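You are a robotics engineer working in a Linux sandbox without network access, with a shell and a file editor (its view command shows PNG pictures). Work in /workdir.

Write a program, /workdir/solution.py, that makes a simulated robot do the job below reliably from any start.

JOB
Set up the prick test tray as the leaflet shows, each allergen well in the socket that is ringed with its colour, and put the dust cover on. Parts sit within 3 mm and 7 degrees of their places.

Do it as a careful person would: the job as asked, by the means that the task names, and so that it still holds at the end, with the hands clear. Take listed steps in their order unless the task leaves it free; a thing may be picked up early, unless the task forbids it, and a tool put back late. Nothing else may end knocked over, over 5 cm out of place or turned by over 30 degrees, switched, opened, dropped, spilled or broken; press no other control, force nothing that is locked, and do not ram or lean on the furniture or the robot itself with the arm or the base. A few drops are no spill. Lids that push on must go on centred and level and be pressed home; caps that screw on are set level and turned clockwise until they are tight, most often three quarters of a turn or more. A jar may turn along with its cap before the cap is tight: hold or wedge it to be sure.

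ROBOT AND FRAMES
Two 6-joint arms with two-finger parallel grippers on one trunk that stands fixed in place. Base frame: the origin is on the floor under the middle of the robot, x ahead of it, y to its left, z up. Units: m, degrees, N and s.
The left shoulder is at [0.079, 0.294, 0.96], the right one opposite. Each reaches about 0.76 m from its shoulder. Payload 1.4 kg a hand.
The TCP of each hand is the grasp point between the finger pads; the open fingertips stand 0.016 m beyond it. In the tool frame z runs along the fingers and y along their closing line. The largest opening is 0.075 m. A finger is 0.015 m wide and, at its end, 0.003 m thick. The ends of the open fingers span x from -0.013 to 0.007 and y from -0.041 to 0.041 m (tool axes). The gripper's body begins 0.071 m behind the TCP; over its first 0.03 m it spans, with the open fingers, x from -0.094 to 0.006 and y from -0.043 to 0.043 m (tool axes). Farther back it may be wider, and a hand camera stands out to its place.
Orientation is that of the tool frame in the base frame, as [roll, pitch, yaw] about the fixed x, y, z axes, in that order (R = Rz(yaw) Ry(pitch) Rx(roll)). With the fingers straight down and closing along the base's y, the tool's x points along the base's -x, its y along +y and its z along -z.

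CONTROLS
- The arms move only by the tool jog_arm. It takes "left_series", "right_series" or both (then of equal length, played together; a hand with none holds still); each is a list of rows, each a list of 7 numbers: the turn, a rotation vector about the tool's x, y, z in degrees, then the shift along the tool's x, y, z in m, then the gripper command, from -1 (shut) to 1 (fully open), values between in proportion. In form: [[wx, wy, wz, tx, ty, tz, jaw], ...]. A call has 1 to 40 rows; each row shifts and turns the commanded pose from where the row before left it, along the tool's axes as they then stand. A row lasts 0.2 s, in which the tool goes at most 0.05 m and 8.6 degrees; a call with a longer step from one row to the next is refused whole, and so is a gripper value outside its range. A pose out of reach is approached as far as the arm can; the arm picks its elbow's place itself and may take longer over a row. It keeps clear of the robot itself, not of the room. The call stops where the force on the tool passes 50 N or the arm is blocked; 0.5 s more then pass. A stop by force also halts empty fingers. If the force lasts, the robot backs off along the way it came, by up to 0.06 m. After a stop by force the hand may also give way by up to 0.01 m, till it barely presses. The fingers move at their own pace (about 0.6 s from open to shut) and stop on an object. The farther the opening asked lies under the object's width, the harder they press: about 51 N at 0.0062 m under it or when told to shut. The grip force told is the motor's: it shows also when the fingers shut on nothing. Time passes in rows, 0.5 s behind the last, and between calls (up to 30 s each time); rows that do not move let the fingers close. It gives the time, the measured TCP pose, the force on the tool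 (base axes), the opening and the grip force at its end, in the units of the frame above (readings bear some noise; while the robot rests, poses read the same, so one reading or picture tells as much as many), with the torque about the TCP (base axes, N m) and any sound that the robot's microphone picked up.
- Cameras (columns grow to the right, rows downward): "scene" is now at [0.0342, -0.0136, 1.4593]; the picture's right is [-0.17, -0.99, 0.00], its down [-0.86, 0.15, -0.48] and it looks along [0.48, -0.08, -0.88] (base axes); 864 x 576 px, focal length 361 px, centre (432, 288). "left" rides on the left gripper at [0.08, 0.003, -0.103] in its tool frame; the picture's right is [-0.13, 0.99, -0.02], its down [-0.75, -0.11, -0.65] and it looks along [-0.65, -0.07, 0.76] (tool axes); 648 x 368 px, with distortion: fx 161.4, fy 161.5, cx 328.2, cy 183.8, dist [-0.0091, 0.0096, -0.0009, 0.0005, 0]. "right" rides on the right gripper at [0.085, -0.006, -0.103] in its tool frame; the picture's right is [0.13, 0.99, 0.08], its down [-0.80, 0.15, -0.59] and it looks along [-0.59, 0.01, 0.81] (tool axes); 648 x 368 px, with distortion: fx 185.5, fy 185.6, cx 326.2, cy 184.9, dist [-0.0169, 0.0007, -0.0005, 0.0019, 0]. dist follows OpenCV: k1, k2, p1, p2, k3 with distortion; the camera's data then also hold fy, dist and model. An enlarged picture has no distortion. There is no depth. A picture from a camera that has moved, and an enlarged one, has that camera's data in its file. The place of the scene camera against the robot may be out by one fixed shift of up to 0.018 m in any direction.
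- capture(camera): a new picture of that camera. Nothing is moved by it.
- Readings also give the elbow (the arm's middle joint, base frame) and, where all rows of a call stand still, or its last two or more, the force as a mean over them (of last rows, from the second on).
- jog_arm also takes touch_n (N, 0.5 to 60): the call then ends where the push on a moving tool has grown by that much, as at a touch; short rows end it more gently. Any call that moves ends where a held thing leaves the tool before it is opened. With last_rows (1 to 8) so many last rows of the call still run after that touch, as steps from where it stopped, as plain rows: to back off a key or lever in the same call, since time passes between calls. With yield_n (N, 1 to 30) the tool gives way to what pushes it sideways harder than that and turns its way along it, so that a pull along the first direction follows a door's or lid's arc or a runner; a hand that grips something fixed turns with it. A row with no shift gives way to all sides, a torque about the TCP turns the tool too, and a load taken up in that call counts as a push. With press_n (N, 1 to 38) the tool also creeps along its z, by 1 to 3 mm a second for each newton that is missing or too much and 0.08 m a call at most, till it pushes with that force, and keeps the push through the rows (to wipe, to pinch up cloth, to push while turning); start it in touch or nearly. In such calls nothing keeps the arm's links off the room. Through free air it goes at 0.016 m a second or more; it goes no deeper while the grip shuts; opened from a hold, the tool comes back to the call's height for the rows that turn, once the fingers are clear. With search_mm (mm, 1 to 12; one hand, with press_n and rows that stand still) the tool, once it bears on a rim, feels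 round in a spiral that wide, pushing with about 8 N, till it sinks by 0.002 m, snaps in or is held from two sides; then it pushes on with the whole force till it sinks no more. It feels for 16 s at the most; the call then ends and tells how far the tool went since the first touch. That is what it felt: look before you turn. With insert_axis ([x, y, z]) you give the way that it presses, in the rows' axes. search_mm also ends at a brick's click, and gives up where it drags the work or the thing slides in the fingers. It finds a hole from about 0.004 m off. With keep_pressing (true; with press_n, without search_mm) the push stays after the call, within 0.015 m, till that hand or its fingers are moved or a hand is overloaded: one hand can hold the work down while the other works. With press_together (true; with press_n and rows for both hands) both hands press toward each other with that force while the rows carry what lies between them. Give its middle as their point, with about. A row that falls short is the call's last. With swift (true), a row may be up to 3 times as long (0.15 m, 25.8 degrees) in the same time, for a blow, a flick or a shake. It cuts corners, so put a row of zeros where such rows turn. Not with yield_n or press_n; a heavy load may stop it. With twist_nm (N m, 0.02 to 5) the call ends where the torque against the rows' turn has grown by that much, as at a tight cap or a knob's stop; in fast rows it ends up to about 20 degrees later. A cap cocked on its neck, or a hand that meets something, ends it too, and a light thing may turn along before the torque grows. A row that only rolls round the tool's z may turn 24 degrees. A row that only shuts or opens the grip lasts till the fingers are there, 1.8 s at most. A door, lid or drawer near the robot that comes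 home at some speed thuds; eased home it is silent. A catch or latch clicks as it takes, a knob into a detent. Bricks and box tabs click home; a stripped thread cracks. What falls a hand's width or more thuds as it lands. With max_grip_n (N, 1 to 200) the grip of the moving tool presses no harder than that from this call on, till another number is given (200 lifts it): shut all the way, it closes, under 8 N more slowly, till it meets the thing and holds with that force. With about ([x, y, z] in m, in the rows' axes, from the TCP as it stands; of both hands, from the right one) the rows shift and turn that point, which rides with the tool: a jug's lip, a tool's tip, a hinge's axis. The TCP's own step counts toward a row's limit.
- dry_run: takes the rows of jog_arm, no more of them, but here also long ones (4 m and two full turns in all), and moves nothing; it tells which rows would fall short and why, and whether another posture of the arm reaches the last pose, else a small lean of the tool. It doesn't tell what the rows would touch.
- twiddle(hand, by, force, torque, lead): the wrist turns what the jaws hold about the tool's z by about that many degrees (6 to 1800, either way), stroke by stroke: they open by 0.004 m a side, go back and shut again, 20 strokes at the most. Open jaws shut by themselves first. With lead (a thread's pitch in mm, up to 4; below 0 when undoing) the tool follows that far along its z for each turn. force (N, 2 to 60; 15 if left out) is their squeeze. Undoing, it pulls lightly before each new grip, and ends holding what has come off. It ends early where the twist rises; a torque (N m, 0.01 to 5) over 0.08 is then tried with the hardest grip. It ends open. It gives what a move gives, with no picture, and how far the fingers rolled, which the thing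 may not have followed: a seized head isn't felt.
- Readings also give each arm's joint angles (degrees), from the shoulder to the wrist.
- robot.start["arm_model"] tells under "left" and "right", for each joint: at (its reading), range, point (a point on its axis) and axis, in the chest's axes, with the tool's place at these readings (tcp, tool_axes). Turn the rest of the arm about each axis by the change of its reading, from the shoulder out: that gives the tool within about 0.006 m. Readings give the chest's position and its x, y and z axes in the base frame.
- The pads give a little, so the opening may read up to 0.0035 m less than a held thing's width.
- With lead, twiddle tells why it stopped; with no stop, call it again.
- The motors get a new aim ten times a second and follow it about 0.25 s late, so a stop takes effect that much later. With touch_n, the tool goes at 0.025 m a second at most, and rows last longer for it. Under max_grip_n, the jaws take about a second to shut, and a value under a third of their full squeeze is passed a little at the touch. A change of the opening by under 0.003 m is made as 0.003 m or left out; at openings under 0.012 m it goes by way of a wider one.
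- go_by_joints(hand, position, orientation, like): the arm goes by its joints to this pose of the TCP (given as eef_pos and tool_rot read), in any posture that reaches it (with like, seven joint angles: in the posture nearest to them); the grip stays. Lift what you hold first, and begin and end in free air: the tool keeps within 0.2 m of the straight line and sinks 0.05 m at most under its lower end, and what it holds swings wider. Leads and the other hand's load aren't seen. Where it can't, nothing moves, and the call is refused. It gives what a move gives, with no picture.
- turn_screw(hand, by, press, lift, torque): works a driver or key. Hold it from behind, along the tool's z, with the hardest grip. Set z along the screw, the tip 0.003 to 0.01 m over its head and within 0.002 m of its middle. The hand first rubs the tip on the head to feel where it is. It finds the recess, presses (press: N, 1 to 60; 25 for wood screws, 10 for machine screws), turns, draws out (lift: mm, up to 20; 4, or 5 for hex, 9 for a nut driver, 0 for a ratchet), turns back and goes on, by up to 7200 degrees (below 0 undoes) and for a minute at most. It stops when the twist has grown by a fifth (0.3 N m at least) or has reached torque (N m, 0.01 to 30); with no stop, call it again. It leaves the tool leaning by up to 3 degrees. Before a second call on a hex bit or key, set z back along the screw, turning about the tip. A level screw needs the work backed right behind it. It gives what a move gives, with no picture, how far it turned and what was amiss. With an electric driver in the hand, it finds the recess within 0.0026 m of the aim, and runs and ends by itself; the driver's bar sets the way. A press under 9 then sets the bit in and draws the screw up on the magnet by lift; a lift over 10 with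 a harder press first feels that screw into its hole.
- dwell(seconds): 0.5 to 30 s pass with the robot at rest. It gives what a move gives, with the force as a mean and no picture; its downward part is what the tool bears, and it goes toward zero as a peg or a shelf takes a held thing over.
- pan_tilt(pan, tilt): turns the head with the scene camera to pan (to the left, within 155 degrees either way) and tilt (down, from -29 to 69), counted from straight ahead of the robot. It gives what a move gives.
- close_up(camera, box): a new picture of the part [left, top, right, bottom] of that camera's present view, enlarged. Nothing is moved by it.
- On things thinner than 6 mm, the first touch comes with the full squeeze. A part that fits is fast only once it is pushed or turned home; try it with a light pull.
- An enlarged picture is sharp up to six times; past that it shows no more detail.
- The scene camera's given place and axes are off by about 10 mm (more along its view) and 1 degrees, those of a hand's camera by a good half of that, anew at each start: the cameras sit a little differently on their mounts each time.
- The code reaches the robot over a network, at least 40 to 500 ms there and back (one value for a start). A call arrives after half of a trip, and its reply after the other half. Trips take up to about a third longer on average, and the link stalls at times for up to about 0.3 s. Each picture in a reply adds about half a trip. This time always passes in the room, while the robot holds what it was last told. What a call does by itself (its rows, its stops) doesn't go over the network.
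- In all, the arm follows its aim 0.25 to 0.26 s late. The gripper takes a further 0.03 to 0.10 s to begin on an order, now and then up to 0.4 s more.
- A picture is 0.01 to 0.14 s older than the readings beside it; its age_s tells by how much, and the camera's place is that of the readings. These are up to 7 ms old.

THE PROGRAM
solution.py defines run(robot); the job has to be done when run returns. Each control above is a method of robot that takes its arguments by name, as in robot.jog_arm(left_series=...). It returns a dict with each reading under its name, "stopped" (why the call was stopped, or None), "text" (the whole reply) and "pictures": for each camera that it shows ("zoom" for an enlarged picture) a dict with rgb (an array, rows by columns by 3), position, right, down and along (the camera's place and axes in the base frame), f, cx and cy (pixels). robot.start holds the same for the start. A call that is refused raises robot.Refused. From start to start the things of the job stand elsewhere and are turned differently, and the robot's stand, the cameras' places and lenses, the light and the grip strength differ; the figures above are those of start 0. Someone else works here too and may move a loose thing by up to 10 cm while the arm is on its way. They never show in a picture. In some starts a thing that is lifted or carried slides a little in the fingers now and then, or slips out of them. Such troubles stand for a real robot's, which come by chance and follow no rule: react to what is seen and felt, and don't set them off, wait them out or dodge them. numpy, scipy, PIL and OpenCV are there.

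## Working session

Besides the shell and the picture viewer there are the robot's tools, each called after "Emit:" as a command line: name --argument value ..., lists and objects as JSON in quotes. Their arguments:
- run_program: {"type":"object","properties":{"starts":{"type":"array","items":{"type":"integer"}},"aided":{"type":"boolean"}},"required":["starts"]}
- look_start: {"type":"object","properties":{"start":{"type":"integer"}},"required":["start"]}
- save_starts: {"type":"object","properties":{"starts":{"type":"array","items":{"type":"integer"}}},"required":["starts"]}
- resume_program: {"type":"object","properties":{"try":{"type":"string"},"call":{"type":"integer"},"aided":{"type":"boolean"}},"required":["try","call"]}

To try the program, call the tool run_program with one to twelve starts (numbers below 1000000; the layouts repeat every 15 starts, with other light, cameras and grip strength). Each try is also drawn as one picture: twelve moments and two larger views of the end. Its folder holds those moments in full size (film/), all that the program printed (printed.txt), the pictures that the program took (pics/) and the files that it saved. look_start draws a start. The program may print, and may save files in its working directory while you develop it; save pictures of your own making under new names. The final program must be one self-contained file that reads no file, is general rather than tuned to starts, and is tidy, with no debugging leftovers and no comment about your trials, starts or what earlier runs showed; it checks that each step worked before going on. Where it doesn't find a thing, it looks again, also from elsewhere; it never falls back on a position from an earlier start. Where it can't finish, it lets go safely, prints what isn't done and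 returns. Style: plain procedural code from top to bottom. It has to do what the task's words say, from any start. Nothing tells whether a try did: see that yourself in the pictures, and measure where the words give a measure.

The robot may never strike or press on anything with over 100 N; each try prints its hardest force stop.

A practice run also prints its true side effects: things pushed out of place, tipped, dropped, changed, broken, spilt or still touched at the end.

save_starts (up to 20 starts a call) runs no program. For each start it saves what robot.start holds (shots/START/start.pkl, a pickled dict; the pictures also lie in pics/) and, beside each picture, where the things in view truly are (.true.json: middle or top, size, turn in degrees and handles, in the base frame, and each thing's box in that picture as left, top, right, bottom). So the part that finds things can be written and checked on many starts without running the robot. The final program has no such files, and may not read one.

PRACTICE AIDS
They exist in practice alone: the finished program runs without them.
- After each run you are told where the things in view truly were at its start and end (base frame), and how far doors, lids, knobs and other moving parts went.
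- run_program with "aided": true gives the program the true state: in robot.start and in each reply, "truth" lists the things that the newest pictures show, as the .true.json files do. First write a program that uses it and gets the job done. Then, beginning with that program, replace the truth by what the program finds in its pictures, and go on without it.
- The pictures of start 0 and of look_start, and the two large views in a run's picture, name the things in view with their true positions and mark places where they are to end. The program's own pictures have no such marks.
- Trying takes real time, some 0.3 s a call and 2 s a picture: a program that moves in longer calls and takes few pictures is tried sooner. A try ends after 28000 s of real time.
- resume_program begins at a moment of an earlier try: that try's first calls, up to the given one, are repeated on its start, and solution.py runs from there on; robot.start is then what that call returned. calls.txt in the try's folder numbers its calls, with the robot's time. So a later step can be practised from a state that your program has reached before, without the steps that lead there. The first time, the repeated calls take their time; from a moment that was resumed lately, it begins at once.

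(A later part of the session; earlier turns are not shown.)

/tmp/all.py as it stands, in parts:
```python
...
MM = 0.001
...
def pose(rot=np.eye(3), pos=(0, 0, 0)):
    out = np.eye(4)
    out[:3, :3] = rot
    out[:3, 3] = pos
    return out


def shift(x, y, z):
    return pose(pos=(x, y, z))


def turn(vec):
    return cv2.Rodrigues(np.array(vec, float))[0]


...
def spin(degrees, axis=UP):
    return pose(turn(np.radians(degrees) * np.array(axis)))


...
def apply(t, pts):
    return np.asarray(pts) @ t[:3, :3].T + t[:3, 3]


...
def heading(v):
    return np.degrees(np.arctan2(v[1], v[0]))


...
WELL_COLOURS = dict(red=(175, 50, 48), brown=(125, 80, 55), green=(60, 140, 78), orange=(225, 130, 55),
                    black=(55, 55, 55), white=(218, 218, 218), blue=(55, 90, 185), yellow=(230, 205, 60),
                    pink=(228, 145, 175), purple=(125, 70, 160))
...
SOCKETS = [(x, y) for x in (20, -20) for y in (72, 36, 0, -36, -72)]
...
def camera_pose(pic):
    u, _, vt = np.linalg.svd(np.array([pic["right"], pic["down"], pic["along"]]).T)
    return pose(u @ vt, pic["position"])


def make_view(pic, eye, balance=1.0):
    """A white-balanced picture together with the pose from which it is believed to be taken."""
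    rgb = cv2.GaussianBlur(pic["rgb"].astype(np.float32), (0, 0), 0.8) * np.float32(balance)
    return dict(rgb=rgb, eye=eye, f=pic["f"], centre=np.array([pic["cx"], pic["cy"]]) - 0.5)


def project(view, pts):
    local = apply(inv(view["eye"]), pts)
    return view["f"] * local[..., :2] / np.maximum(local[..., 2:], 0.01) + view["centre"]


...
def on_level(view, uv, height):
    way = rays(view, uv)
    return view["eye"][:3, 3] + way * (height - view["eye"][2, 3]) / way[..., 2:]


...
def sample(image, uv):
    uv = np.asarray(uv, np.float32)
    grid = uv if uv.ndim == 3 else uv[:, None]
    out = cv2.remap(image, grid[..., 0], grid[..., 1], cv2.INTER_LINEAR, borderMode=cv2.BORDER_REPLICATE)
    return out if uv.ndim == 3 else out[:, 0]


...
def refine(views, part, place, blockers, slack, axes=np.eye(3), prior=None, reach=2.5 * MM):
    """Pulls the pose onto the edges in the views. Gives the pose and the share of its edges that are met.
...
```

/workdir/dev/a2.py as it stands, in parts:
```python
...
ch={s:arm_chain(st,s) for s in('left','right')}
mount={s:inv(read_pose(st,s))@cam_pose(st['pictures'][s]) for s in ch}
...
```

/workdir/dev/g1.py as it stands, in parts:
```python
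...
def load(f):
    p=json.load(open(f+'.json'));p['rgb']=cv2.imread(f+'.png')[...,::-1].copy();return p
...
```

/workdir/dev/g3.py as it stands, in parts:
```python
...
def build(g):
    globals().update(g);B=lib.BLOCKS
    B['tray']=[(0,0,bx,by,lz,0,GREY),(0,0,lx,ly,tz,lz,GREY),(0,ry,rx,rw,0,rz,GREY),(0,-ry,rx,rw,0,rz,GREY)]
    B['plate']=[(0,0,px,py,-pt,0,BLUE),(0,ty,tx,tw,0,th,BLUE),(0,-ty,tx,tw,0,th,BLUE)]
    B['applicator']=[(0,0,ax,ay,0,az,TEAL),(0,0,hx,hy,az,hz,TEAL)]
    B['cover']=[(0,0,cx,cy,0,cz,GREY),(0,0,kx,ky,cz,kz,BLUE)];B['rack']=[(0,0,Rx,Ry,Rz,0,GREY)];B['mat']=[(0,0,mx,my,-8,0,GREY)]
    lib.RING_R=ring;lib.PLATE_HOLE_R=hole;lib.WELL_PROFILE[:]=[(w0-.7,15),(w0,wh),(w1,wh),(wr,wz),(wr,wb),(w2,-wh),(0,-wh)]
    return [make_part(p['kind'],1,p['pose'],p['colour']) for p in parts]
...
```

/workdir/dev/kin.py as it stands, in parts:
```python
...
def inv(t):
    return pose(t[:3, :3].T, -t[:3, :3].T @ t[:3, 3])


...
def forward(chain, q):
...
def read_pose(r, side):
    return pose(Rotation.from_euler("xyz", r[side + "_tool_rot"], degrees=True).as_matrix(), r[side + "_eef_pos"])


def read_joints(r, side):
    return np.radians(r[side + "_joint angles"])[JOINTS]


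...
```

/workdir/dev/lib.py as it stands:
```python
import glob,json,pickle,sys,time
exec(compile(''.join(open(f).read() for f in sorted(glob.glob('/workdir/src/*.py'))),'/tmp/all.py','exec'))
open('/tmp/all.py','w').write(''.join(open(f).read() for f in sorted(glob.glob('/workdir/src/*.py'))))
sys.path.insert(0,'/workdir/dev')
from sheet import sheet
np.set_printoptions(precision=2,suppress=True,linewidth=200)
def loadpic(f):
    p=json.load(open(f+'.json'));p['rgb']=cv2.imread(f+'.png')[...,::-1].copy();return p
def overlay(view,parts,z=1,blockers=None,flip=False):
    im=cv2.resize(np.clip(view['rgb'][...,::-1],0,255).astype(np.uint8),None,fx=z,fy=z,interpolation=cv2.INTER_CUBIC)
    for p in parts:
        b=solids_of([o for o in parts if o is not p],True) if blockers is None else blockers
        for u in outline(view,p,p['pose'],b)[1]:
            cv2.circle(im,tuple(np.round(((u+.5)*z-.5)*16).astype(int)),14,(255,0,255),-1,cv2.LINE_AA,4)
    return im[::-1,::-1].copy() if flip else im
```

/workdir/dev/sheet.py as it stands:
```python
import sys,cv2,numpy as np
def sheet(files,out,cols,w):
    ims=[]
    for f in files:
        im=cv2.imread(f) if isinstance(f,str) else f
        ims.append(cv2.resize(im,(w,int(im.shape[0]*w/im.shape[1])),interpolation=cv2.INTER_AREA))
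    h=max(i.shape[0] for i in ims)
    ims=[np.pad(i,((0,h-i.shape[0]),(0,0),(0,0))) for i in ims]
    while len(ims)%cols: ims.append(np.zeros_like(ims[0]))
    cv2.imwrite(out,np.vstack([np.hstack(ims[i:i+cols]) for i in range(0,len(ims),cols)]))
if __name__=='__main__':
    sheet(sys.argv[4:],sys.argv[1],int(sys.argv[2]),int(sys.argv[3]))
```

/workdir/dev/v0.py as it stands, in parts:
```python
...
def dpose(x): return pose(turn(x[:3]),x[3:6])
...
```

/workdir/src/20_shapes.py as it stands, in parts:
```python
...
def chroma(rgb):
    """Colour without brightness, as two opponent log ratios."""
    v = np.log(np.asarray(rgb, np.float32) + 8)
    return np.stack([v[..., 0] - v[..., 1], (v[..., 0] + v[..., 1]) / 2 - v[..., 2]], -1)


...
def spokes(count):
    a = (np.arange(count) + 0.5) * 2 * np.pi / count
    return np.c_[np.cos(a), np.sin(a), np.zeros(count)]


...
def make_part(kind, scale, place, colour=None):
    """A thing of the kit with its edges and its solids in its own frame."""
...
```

View /tmp/a.png

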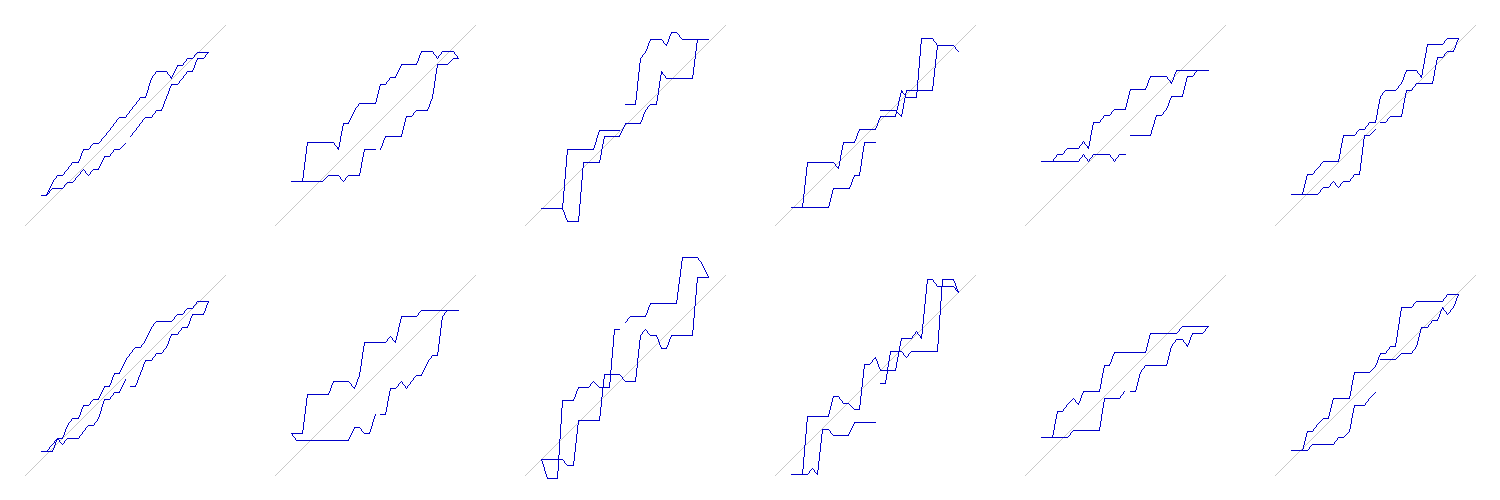

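```bash
cd /workdir/dev && cat > a5.py <<'EOF'
src=open('a2.py').read().split("def res(")[0]
exec(src)
PT=np.array([[x,y,0] for x in(-.019,.019) for y in(-.068,0,.068)])
def fit(side,use,pr=False):
    EE=[e for e in E if e['side']==side and (e['tag']=='big')]
    sig=np.r_[[.03]*6,np.r_[[.003]*3,[.01]*3]*(1 if 'sag' in use else 1e-3),[.01]*3,[.005]*3,[.003]*6,[.08 if 'tool' in use else 1e-6]*3,[.03 if 'base' in use else 1e-6]*2,[.03 if 'f' in use.split() else 1e-6],[.03 if 'pp' in use else 1e-6]*2,[.05 if 'gain' in use else 1e-6]*6]
    def res(x,pr=False):
        tray=pose(turn([0,0,x[3]]),x[:3]);out=[];p=x[5:]*sig
        for e in EE:
            T=forward(ch[side],e['q']+p[:6]+p[6:12]*e['tau']+p[18:24]*e['lash']+p[32:38]*(e['q']-EE[0]['q']))[0]@pose(turn(p[24:27]))@mount[side]@dpose(p[12:18])
            m=apply(e['X'],PT);m=m[:,:2]/m[:,2:]
            c=apply(inv(T)@tray@pose(turn([p[27],p[28],0])),PT*x[4]);z=c[:,2:];c=c[:,:2]/z*(1+p[29])+p[30:32]
            out+=[((c-m)*z).ravel()/.0005]
            if pr: print(np.degrees(e['q']),((c-m)*z).mean(0)*1000,np.abs((c-m)*z-((c-m)*z).mean(0)).max()*1000)
        return np.concatenate(out+[x[5:],[(x[4]-.997)/.03]])
    r=least_squares(res,np.r_[.52,-.04,.766,.14,1,np.zeros(38)]);x=r.x;p=x[5:]*sig
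    print(side,use,round(r.cost,1),x[:3]*1000,np.degrees(x[3]).round(1),x[4].round(4),(np.abs(r.fun[:12*len(EE)]).max()*.5).round(2))
    print('    ',np.degrees(p[:12]),p[15:18]*1000,np.degrees(p[24:29]),p[29:]*100)
    if pr: res(x,True)
for side in ch:
    for use in ('sag tool','sag tool f','sag tool f pp','sag tool gain','sag tool gain f base'): fit(side,use,use=='sag tool' and side=='left')
EOF
python3 a5.py
```

```text
fk [0.57 0.53 0.84]
left sag tool 191.5 [511.8  -43.32 772.46] 7.9 1.0046 1.96
     [-0.    3.48 -3.11 11.64  1.3  -0.02 -0.    0.06 -0.43 -2.1   0.35 -0.01] [2.32 9.5  9.96] [ 0.97 -1.59 -0.2  -0.    0.  ] [ 0. -0. -0.  0. -0. -0.  0. -0.  0.]
[50.13 28.6  95.18 47.28 94.59 29.8 ] [0.89 0.31] 1.0207352185460423
[ 19.82  29.1   94.79  40.29  77.29 -38.3 ] [ 0.61 -0.59] 0.6992153278831277
[ 15.33  42.48  73.21  48.92  70.19 -51.9 ] [-0.83  0.8 ] 0.8018522710280978
[31.63 40.09 79.79 30.3  90.59  1.3 ] [ 0.93 -1.  ] 0.6910288499251273
[ 44.36  45.35  69.5   42.58 110.38  40.51] [-0.85  0.07] 0.9982562617284312
[ 38.7  42.8  74.6  36.   75.3 -27.6] [0.61 0.79] 0.5280989989536973
[44.84 52.97 44.52 72.25 90.58  4.7 ] [-1.21 -0.36] 0.8016224952343383
[38.05 51.81 65.42 32.42 91.48  2.5 ] [-0.15 -0.01] 1.36974321242359
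left sag tool f 182.3 [508.99 -38.04 773.33] 8.1 0.9969 1.79
     [-0.    2.21 -3.03 12.17  1.56 -0.15 -0.    0.1  -0.37 -1.89  0.49 -0.01] [3.39 4.78 7.58] [ 1.36 -2.1  -0.39 -0.    0.  ] [ 2.22 -0.    0.    0.   -0.   -0.    0.    0.    0.  ]
left sag tool f pp 175.9 [506.92 -37.93 775.67] 8.0 0.9941 1.99
     [ 0.    1.76 -3.57 12.58  1.46 -0.05  0.    0.11 -0.29 -1.7   0.68 -0.  ] [1.39 7.58 2.16] [ 1.79 -3.86  0.05 -0.    0.  ] [ 4.41 -0.94  3.62 -0.   -0.   -0.    0.   -0.    0.  ]
left sag tool gain 118.0 [511.93 -36.6  750.21] 8.4 1.0426 1.71
     [ 0.    5.37 -1.4   9.58  0.95  0.27 -0.   -0.22 -0.3  -0.15 -0.05 -0.  ] [-0.16 -0.2  12.42] [ 0.52 -2.5  -1.29 -0.    0.  ] [ 0.   -0.   -0.    5.45  2.51  0.34  2.47 -2.35  4.52]
left sag tool gain f base 103.6 [512.71 -36.25 771.26] 8.2 1.0376 1.7
     [-0.    3.41 -0.4   9.39  1.15  0.19  0.   -0.35 -0.26  0.01 -0.03 -0.  ] [ 0.39 -4.2   8.71] [ 0.9  -3.49 -1.48 -2.18 -1.45] [ 1.12 -0.    0.    5.01  3.66  0.06  2.95 -1.01  4.77]
right sag tool 8.9 [520.35 -40.14 766.86] 8.2 1.0036 0.54
     [ 0.    0.07  1.27  0.33 -0.31 -0.35  0.    0.   -0.09 -0.52  0.43  0.  ] [ 0.59  3.46 -3.81] [-0.52  0.23 -3.12 -0.    0.  ] [-0.  0.  0. -0.  0.  0.  0. -0. -0.]
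right sag tool f 8.8 [521.1  -39.58 767.03] 8.2 1.0055 0.53
     [-0.    0.3   1.17  0.31 -0.34 -0.35 -0.   -0.01 -0.1  -0.54  0.43 -0.  ] [ 0.52  3.95 -3.37] [-0.48  0.26 -3.14  0.    0.  ] [-0.39  0.    0.   -0.   -0.    0.   -0.   -0.   -0.  ]
right sag tool f pp 7.7 [521.27 -40.06 767.96] 8.3 1.004 0.5
     [ 0.    0.14  1.17  0.35 -0.28 -0.32  0.   -0.   -0.09 -0.56  0.37 -0.  ] [ 1.45  3.03 -2.8 ] [-0.88  0.89 -3.47 -0.    0.  ] [-0.47  1.03 -0.93 -0.    0.    0.    0.   -0.   -0.  ]
right sag tool gain 4.3 [521.32 -38.69 763.3 ] 8.1 1.01 0.35
     [ 0.    0.37  0.46  1.18 -0.47 -0.35  0.   -0.07 -0.03  0.02  0.03 -0.  ] [0.83 1.1  0.08] [-0.23 -0.41 -3.12  0.    0.  ] [ 0.    0.    0.   -0.34  2.19  1.25  0.27 -3.66  0.02]
right sag tool gain f base 3.8 [518.64 -39.31 755.97] 8.1 1.0082 0.26
     [-0.    0.87  0.57  1.07 -0.52 -0.33  0.   -0.03 -0.02 -0.01  0.03  0.  ] [ 0.89  1.5  -0.03] [-0.28 -0.32 -3.08 -0.1   0.92] [ 0.18  0.    0.   -0.2   2.    1.43  0.61 -3.85  0.1 ]
```

```bash
cd /workdir && df -h . | tail -1; du -sh runs/008_start0; ls runs/010_start0/pics | head -20; cat runs/010_start0/pics/010_zoom.json; cat survey/3/004_scene.json; python3 - <<'EOF'
import json,glob
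for d in sorted(glob.glob('shots/*'),key=lambda s:int(s[6:]))[:8]:
    print(d,[(round(j['f']),round(j['cx']),round(j['cy']),j.get('dist',[0])[0]) for j in [json.load(open(f'{d}/pics/000_{c}.json')) for c in('scene','left','right')]])
EOF
cat > src/40_kinematics.py <<'EOF'


# ---------------------------------------------------------------- arm kinematics

SIDES = dict(left=1, right=-1)
SHOULDER = np.array([0.06, 0.3, 0.0])
# For each joint: its axis, and the link that follows it.
CHAIN = [(2, (0.02, 0, 0)), (1, (0, 0, 0.264)), (1, (-0.06, 0, 0.245)), (1, (0, 0, 0.074)),
         (0, (0, 0, 0)), (2, (0.044, 0, 0.1665))]
JOINT_RANGE = np.radians([(-100, 100), (-40, 110), (16, 160), (-88, 88), (-80, 80), (-118, 118)])


def tool_pose(yaw, lean, pos=(0, 0, 0)):
    """Fingers down, leaned forward about their closing line and then turned about the vertical."""
    return shift(*pos) @ spin(yaw) @ spin(180 - lean, (0, 1, 0))


def link_frames(arm, joints):
    """The pose at the end of each link, the tool's last; joints may hold many postures."""
    frames = [shift(*arm["base"])]
    for (axis, link), angle in zip(CHAIN, np.moveaxis(joints, -1, 0)):
        a, b = (axis + 1) % 3, (axis + 2) % 3
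        step = np.tile(np.eye(4), np.shape(angle) + (1, 1))
        step[..., a, a] = step[..., b, b] = np.cos(angle)
        step[..., b, a], step[..., a, b] = np.sin(angle), -np.sin(angle)
        frames.append(frames[-1] @ step @ shift(*link))
    return frames[1:]


def joints_for(arm, tool):
    """The elbow-up posture for each tool pose; out of reach, the elbow comes out straight."""
    rot = tool[..., :3, :3]
    wrist = tool[..., :3, 3] - rot @ CHAIN[5][1] - arm["base"]
    azimuth = np.arctan2(wrist[..., 1], wrist[..., 0])
    cos, sin = np.cos(azimuth)[..., None], np.sin(azimuth)[..., None]
    out, side = cos * rot[..., 0, :] + sin * rot[..., 1, :], cos * rot[..., 1, :] - sin * rot[..., 0, :]
    pitch = np.arctan2(out[..., 2], rot[..., 2, 2]) % (2 * np.pi)
    upper, (set_back, _, length), hand = CHAIN[1][1][2], CHAIN[2][1], CHAIN[3][1][2]
    fore = np.hypot(set_back, length)
    r = np.hypot(wrist[..., 0], wrist[..., 1]) - CHAIN[0][1][0] - hand * np.sin(pitch)
    z = wrist[..., 2] - hand * np.cos(pitch)
    bend = np.arccos(np.clip((r * r + z * z - upper ** 2 - fore ** 2) / (2 * upper * fore), -1, 1))
    shoulder = np.arctan2(r, z) - np.arctan2(fore * np.sin(bend), upper + fore * np.cos(bend))
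    elbow = bend - np.arctan2(set_back, length)
    return np.stack([azimuth, shoulder, elbow, pitch - shoulder - elbow,
                     -np.arcsin(np.clip(side[..., 2], -1, 1)), np.arctan2(side[..., 0], side[..., 1])], -1)


def joint_margin(joints):
    """Degrees left to the nearest end of a joint's range."""
    return np.degrees(np.minimum(joints - JOINT_RANGE[:, 0], JOINT_RANGE[:, 1] - joints).min(-1))
EOF
sed -i 's/^WELL_PROFILE = .*/WELL_PROFILE = [(5.2, 15.0), (5.9, 19.0), (8.0, 19.0), (10.0, 17.0), (10.0, -17.0), (8.0, -19.0), (0.0, -19.0)]/' src/20_shapes.py
cd dev && python3 - <<'EOF'
from lib import *
import kin
D=pickle.load(open('../runs/008_start0/log.pkl','rb'))
er=[]
for e in D['log']:
    if 'r' not in e: continue
    s=e['side'];sg=-SIDES[s];arm=dict(base=SHOULDER*[1,SIDES[s],1]+e['r']['chest position'])
    T=kin.read_pose(e['r'],s);q=np.degrees(kin.read_joints(e['r'],s));a=(q-[0,0,0,0,90,0])*[sg,1,1,1,sg,sg]
    j=joints_for(arm,T);er.append(np.r_[np.degrees(j)-a,np.abs(link_frames(arm,j)[-1]-T).max()*1e6])
print(np.mean(er,0),np.std(er,0))
print(D['log'][5]['r']['text'])
EOF
```

```text
/dev/vda        252G  2.7G   79G   4% /
73M	runs/008_start0
000_left.json
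000_left.png
000_right.json
000_right.png
000_scene.json
000_scene.png
004_scene.json
004_scene.png
005_zoom.json
005_zoom.png
006_zoom.json
006_zoom.png
007_zoom.json
007_zoom.png
008_zoom.json
008_zoom.png
010_zoom.json
010_zoom.png
013_zoom.json
013_zoom.png
{"position": [0.3993, -0.308, 1.0162], "right": [-0.1153, 0.9895, -0.0869], "down": [0.6766, 0.1424, 0.7225], "along": [0.7272, 0.0245, -0.686], "f": 314.3, "cx": 346.9, "cy": 326.6, "age_s": 0.031}{"position": [0.0371, 0.0001, 1.4608], "right": [0.0004, -1.0, 0.0], "down": [-0.8666, -0.0003, -0.499], "along": [0.499, 0.0002, -0.8666], "f": 378.3, "cx": 432.0, "cy": 288.0, "age_s": 0.032}shots/0 [(361, 432, 288, 0), (161, 328, 184, -0.0091), (186, 326, 185, -0.0169)]
shots/1 [(412, 432, 288, 0), (206, 341, 184, 0.0016), (171, 323, 184, -0.0345)]
shots/2 [(374, 432, 288, 0), (190, 337, 182, -0.0029), (182, 320, 188, -0.0622)]
shots/3 [(378, 432, 288, 0), (216, 331, 186, 0.0016), (184, 323, 189, -0.0077)]
shots/4 [(334, 432, 288, 0), (166, 324, 187, 0.0017), (181, 317, 176, -0.0122)]
shots/5 [(362, 432, 288, 0), (207, 305, 190, -0.0518), (160, 335, 176, -0.0146)]
shots/6 [(412, 432, 288, 0), (174, 329, 194, -0.0505), (187, 328, 189, 0.0016)]
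shots/7 [(436, 432, 288, 0), (200, 323, 180, 0.0061), (183, 343, 182, -0.002)]
[-0.01 -0.03 -0.03  0.04  0.01 -0.01  0.  ] [0.04 0.05 0.08 0.08 0.05 0.05 0.  ]
clock: 13.4
left_eef_pos: [0.4498, 0.1489, 0.8613]
left_tool_rot: [179.8, 20.2, 120.0]
left_force: [-0.1, 0.4, -0.7]
left_wrist_torque: [0.0, -0.02, 0.03]
left_finger_gap: 0.075
left_grip_force: 0.0
left_joint angles: [19.8, 29.1, 0.0, 94.8, 40.3, 77.3, -38.3]
left_elbow: [0.1991, 0.25, 1.1912]
right_eef_pos: [0.2703, -0.4216, 0.998]
right_tool_rot: [-179.8, -0.3, -179.9]
right_force: [0.0, -0.5, 0.0]
right_wrist_torque: [-0.03, -0.02, 0.01]
right_finger_gap: 0.075
right_grip_force: 0.1
right_joint angles: [-25.4, 2.3, 0.0, 98.2, 79.7, 90.3, -25.4]
right_elbow: [0.0879, -0.313, 1.2241]
left joints allow a turn about the tool's z of: [80.0, -160.0]
chest position: [-0.0, 0.0001, 0.9599]
chest axes: [[1.0, 0.0, 0.0], [0.0, 1.0, 0.0], [0.0, 0.0, 1.0]]
head pan, tilt: [-0.1, 60.1]
```

```bash
cd /workdir && cat > src/50_survey.py <<'EOF'


# ---------------------------------------------------------------- finding things with the scene camera

WORK_AREA = np.array([(0.13, -0.55), (0.78, 0.6)])
BENCH_GUESS = 0.75


def enlarged(cell, camera, eye, pts):
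    """A close-up of the points, from a camera that is believed to have the pose eye."""
    lens = cell["lenses"][camera]
    size = np.array(lens["rgb"].shape[1::-1])
    local = apply(inv(eye), pts)
    flat = local[:, :2] / np.maximum(local[:, 2:], 0.02)
    flat *= 1 + lens.get("dist", [0])[0] * np.minimum((flat * flat).sum(1, keepdims=True), 3)
    uv = np.clip(flat * lens["f"] + (lens["cx"], lens["cy"]), 0, size)
    half = size / 2 * np.clip((np.ptp(uv, axis=0) / size).max(), 1 / 6, 1)
    middle = np.clip((uv.min(0) + uv.max(0)) / 2, half, size - half)
    box = [int(v) for v in np.round(np.r_[middle - half, middle + half])]
    return cell["robot"].close_up(camera=camera, box=box)["pictures"]["zoom"]


def from_above(views, area, height, grain):
    """The views of one camera joined into the picture that it would take looking straight down."""
    place = views[0]["eye"][:3, 3]
    size = tuple(int(v) for v in (area[1] - area[0])[::-1] / grain)
    out = dict(eye=pose([(0, -1, 0), (-1, 0, 0), (0, 0, -1)], place), f=(place[2] - height) / grain,
               centre=(area[1] - place[:2])[::-1] / grain)
    square = np.c_[area.mean(0) + spokes(4)[:, :2] * 0.1, np.full(4, height)]
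    total = np.full((*size[::-1], 4), 1e-3, np.float32)
    for view in views:
        warp = cv2.getPerspectiveTransform(*(project(v, square).astype(np.float32) for v in (view, out)))
        fade = np.outer(*(np.bartlett(n) for n in view["rgb"].shape[:2])).astype(np.float32)[..., None] ** 2 * 1e4
        total += cv2.warpPerspective(np.dstack([view["rgb"] * fade, fade]), warp, size)
    return dict(out, rgb=total[..., :3] / total[..., 3:])


def ring_points(radius, count=12):
    return np.array([spokes(count) * radius + (x, y, 0) for x, y in SOCKETS])


def spot_tray(view):
    """Looks for two rows of five coloured rings on a grey block. Gives the pose at nominal size and a score."""
    grain = 2 * MM
    flat = from_above([view], WORK_AREA, BENCH_GUESS, grain)
    tint = chroma(flat["rgb"])
    vivid = np.minimum(np.linalg.norm(tint - np.median(tint, axis=(0, 1)), axis=2), 0.5)
    grid = np.dstack(np.meshgrid(*[np.arange(56, -57, -1) * grain / MM] * 2, indexing="ij"))
    found = []
    for yaw, size in itertools.product(range(-45, 46, 3), np.arange(0.86, 1.12, 0.04)):
        x, y = np.moveaxis(np.abs(grid @ spin(yaw)[:2, :2]) / size, -1, 0)
        block = (x < 46) & (y < 90)
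        ring = np.exp(-((np.hypot(x - 20, (y + 18) % 36 - 18) - 13.5) / 2.5) ** 2)
        pattern = ((ring - ring[block].mean()) * block / ring[block].sum()).astype(np.float32)
        _, score, _, corner = cv2.minMaxLoc(cv2.matchTemplate(vivid, pattern, cv2.TM_CCORR))
        eye = flat["eye"][:3, 3]
        middle = eye + (on_level(flat, np.add(corner, 56), BENCH_GUESS) - eye) / size
        found.append((score, shift(*middle) @ spin(yaw)))
    return max(found, key=lambda item: item[0])[::-1]


def white_balance(view, tray, place):
    """The gains that make the top of the tray a neutral light grey."""
    spots = np.array([(x, y, 0) for x in (-42, 0, 42) for y in (-54, -18, 18, 54)]) * tray["mm"]
    return 190 / np.maximum(np.median(sample(view["rgb"], project(view, apply(place, spots))), axis=0), 20)


def colour_distance(rgb, reference):
    """How unlike two colours are; shade counts less than hue."""
    a, b = chroma(rgb), chroma(reference)
    vivid = np.minimum(np.linalg.norm(a, axis=-1), np.linalg.norm(b, axis=-1))
    shade = np.log((np.mean(rgb, axis=-1) + 15) / (np.mean(reference, axis=-1) + 15))
    return np.hypot(np.linalg.norm(a - b, axis=-1) / (1 + vivid), 0.35 * shade)


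def ring_colours(view, tray):
    """The name of each socket's colour."""
    seen = np.median(sample(view["rgb"], project(view, apply(tray["pose"], ring_points(14.2) * tray["mm"]))), axis=1)
    unlike = colour_distance(seen[:, None], np.array(list(WELL_COLOURS.values()))[None])
    return [list(WELL_COLOURS)[k] for k in linear_sum_assignment(unlike)[1]]
EOF
cd dev && cat > t1.py <<'EOF'
from lib import *
ims=[]
for f in [f'../survey/{i}/004_scene' for i in range(15)]+[d+'/pics/000_scene' for d in glob.glob('../shots/*')][:15]:
    pic=loadpic(f);v=make_view(pic,camera_pose(pic));t=time.time()
    T,sc=spot_tray(v);tr=make_part('tray',1,T)
    T2,s2=refine([v],tr,T,[],[1,1,3,10,10,20],reach=.005);tr['pose']=T2
    b=white_balance(v,tr,T2);v=make_view(pic,camera_pose(pic),b)
    print(f[3:12],round(sc,3),round(s2,2),T2[:3,3],round(heading(T2[:,0])),b,ring_colours(v,tr)==list(WELL_COLOURS),round(time.time()-t,1))
EOF
python3 t1.py
```

```text
survey/0/ 0.074 0.73 [ 0.56 -0.05  0.71] 8 [0.79 0.8  0.77] True 0.7
survey/1/ 0.099 0.86 [ 0.53 -0.    0.77] -2 [1.08 1.06 1.05] True 0.7
survey/2/ 0.101 0.85 [0.49 0.02 0.77] -3 [0.99 0.92 0.86] True 0.7
survey/3/ 0.076 0.32 [0.34 0.05 0.81] -20 [2.1  1.6  1.49] False 0.7
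survey/4/ 0.062 0.35 [ 0.35 -0.01  0.83] -3 [1.72 1.19 0.94] False 0.7
survey/5/ 0.08 0.81 [ 0.47 -0.03  0.73] 5 [1.2  1.16 1.13] True 0.6
survey/6/ 0.076 0.78 [0.55 0.04 0.7 ] -4 [0.78 0.8  0.8 ] True 0.6
survey/7/ 0.109 0.9 [ 0.46 -0.04  0.73] -9 [1.12 1.05 1.1 ] True 0.7
survey/8/ 0.102 0.88 [0.51 0.21 0.75] 15 [0.97 0.94 0.95] True 0.6
survey/9/ 0.061 0.32 [ 0.4  -0.12  0.83] 11 [1.79 1.28 1.1 ] False 0.6
survey/10 0.096 0.79 [ 0.45 -0.02  0.76] 6 [1.01 0.99 0.94] True 0.7
survey/11 0.084 0.81 [ 0.54 -0.11  0.76] -15 [0.79 0.8  0.79] True 0.7
survey/12 0.08 0.86 [0.53 0.07 0.76] -2 [0.87 0.89 0.93] True 0.6
survey/13 0.08 0.8 [ 0.45 -0.07  0.74] 3 [0.91 0.9  0.9 ] True 0.6
survey/14 0.093 0.79 [0.48 0.03 0.77] 12 [1.06 1.04 1.03] True 0.6
shots/3/p 0.075 0.3 [0.35 0.05 0.8 ] -21 [2.14 1.63 1.48] False 0.6
shots/8/p 0.1 0.89 [0.51 0.21 0.75] 15 [0.98 0.95 0.96] True 0.6
shots/5/p 0.079 0.69 [ 0.47 -0.02  0.73] 5 [1.23 1.19 1.16] True 0.6
shots/17/ 0.072 0.27 [ 0.33 -0.    0.83] 1 [1.91 1.38 1.16] False 0.6
shots/35/ 0.087 0.69 [ 0.49 -0.04  0.73] 5 [0.96 0.93 0.97] True 0.6
shots/26/ 0.065 0.36 [ 0.39 -0.04  0.8 ] -18 [2.03 1.55 1.2 ] False 0.6
shots/21/ 0.066 0.31 [0.37 0.06 0.82] 1 [1.94 1.58 1.34] False 0.6
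shots/9/p 0.06 0.32 [ 0.4  -0.12  0.83] 9 [1.83 1.33 1.16] False 0.6
shots/2/p 0.099 0.82 [0.49 0.02 0.77] -3 [1.   0.93 0.86] True 0.6
shots/11/ 0.073 0.3 [ 0.37 -0.06  0.83] -18 [1.83 1.41 1.24] False 0.6
shots/25/ 0.081 0.74 [0.45 0.   0.75] 6 [1.04 0.9  0.85] True 0.6
shots/13/ 0.09 0.76 [ 0.45 -0.07  0.74] 3 [0.93 0.93 0.93] True 0.6
shots/6/p 0.079 0.81 [0.55 0.03 0.71] -3 [0.78 0.8  0.8 ] True 0.6
shots/14/ 0.093 0.77 [0.48 0.03 0.78] 12 [1.06 1.05 1.03] True 0.6
shots/19/ 0.073 0.34 [ 0.36 -0.01  0.8 ] -3 [1.93 1.45 1.23] False 0.6
```

```bash
cd /workdir && python3 - <<'EOF'
s=open('src/50_survey.py').read()
s=s.replace("tint - np.median(tint, axis=(0, 1))","tint - cv2.GaussianBlur(tint, (0, 0), 15 * MM / grain)")
s=s.replace('''Gives the pose at nominal size and a score."""''','''Gives a score, the size and the pose."""''')
s=s.replace('''        eye = flat["eye"][:3, 3]
        middle = eye + (on_level(flat, np.add(corner, 56), BENCH_GUESS) - eye) / size
        found.append((score, shift(*middle) @ spin(yaw)))
    return max(found, key=lambda item: item[0])[::-1]''','''        found.append((score, size, shift(*on_level(flat, np.add(corner, 56), BENCH_GUESS)) @ spin(yaw)))
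    return max(found, key=lambda item: item[0])''').replace("BENCH_GUESS = 0.75","BENCH_GUESS = 0.77").replace("np.arange(0.86, 1.12, 0.04)","np.arange(0.84, 1.1, 0.04)")
open('src/50_survey.py','w').write(s)
EOF
cd dev; sed -i "s/T,sc=spot_tray(v);tr=make_part('tray',1,T)/sc,S,T=spot_tray(v);tr=make_part('tray',S,T)/" t1.py; python3 t1.py | awk '{print $2,$3,$(NF-1)}' | paste - - - - - -
cat > t2.py <<'EOF'
from lib import *
import kin
D=pickle.load(open('../runs/008_start0/log.pkl','rb'))
ims=[]
OUT=[(7,-20,12),(7,-12,8),(7,0,5.5),(7,16,3),(-3.5,16,3),(-13,5,4.7),(-28,-12,8)]
for e in D['log']:
    if e['tag']=='finger' and e['jaw']!=-.4:
        T=kin.read_pose(e['r'],e['side']);v=make_view(e['pic'],inv(T)@camera_pose(e['pic']));g=e['r'][e['side']+'_finger_gap']*1000
        im=(255*(e['pic']['rgb'][...,::-1]/255)**.6).astype(np.uint8).copy()
        for s in(1,-1):
            for k in(0,1):
                for u in project(v,np.array([(x,s*(g/2+k*t),z) for x,z,t in OUT])*MM): cv2.circle(im,tuple(u.round().astype(int)),2,(255*k,0,255),-1)
        cv2.putText(im,str(g),(5,20),0,.6,(0,0,0));ims.append(im)
sheet(ims,'/tmp/a.png',3,648)
EOF
python3 t2.py
```

```text
0.056 0.73 True	0.072 0.86 True	0.068 0.85 True	0.057 0.78 True	0.041 0.69 True	0.062 0.81 True
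0.059 0.78 True	0.081 0.9 True	0.081 0.88 True	0.033 0.59 True	0.072 0.79 True	0.063 0.82 True
0.06 0.87 True	0.062 0.79 True	0.066 0.78 True	0.049 0.61 False	0.081 0.89 True	0.058 0.69 True
0.047 0.64 True	0.065 0.7 True	0.05 0.63 False	0.04 0.7 True	0.035 0.61 True	0.067 0.82 True
0.058 0.58 False	0.06 0.74 True	0.062 0.76 True	0.061 0.81 True	0.066 0.77 True	0.046 0.63 True
```

View /tmp/a.png

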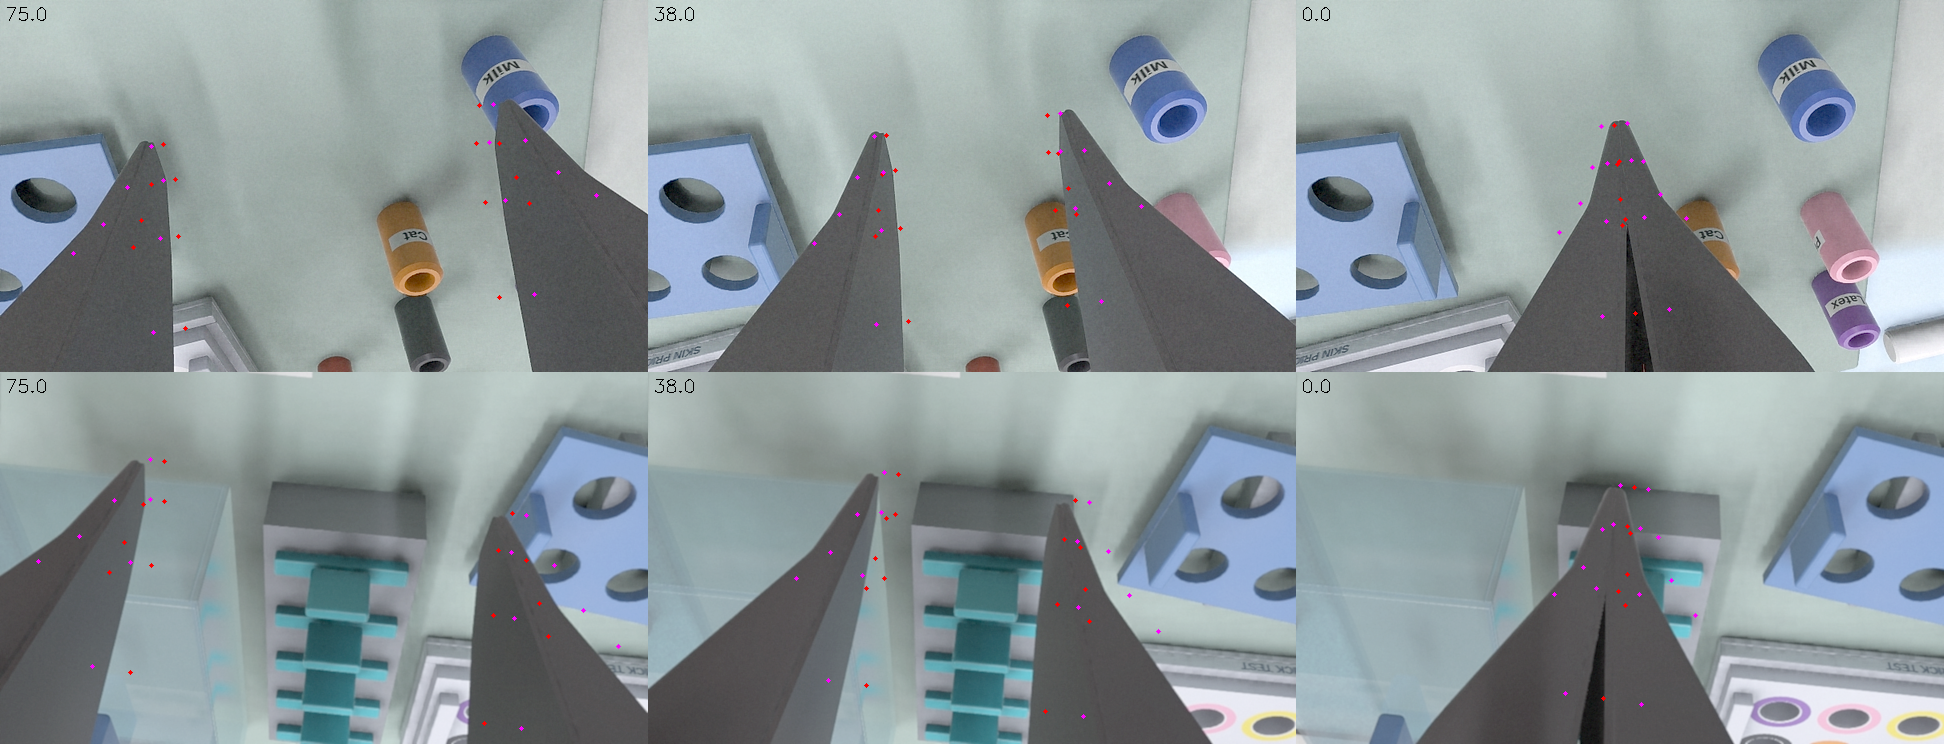

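```bash
cd /workdir && ls runs/010_start0/film runs/006_start10/film; python3 -c "
import cv2;im=cv2.imread('runs/006_start10/film.png');print(im.shape);h=im.shape[0];cv2.imwrite('/tmp/a.png',im[int(h*.55):])"
```

```text
runs/006_start10/film:
00_0s.png
01_0s.png
02_0s.png
03_5s.png
04_5s.png
05_5s.png
06_5s.png
07_5s.png
08_5s.png
09_6s.png
10_6s.png
11_6s.png

runs/010_start0/film:
00_0s.png
01_3s.png
02_3s.png
03_10s.png
04_17s.png
05_26s.png
06_26s.png
07_31s.png
08_40s.png
09_47s.png
10_47s.png
11_50s.png
(1000, 1280, 3)
```

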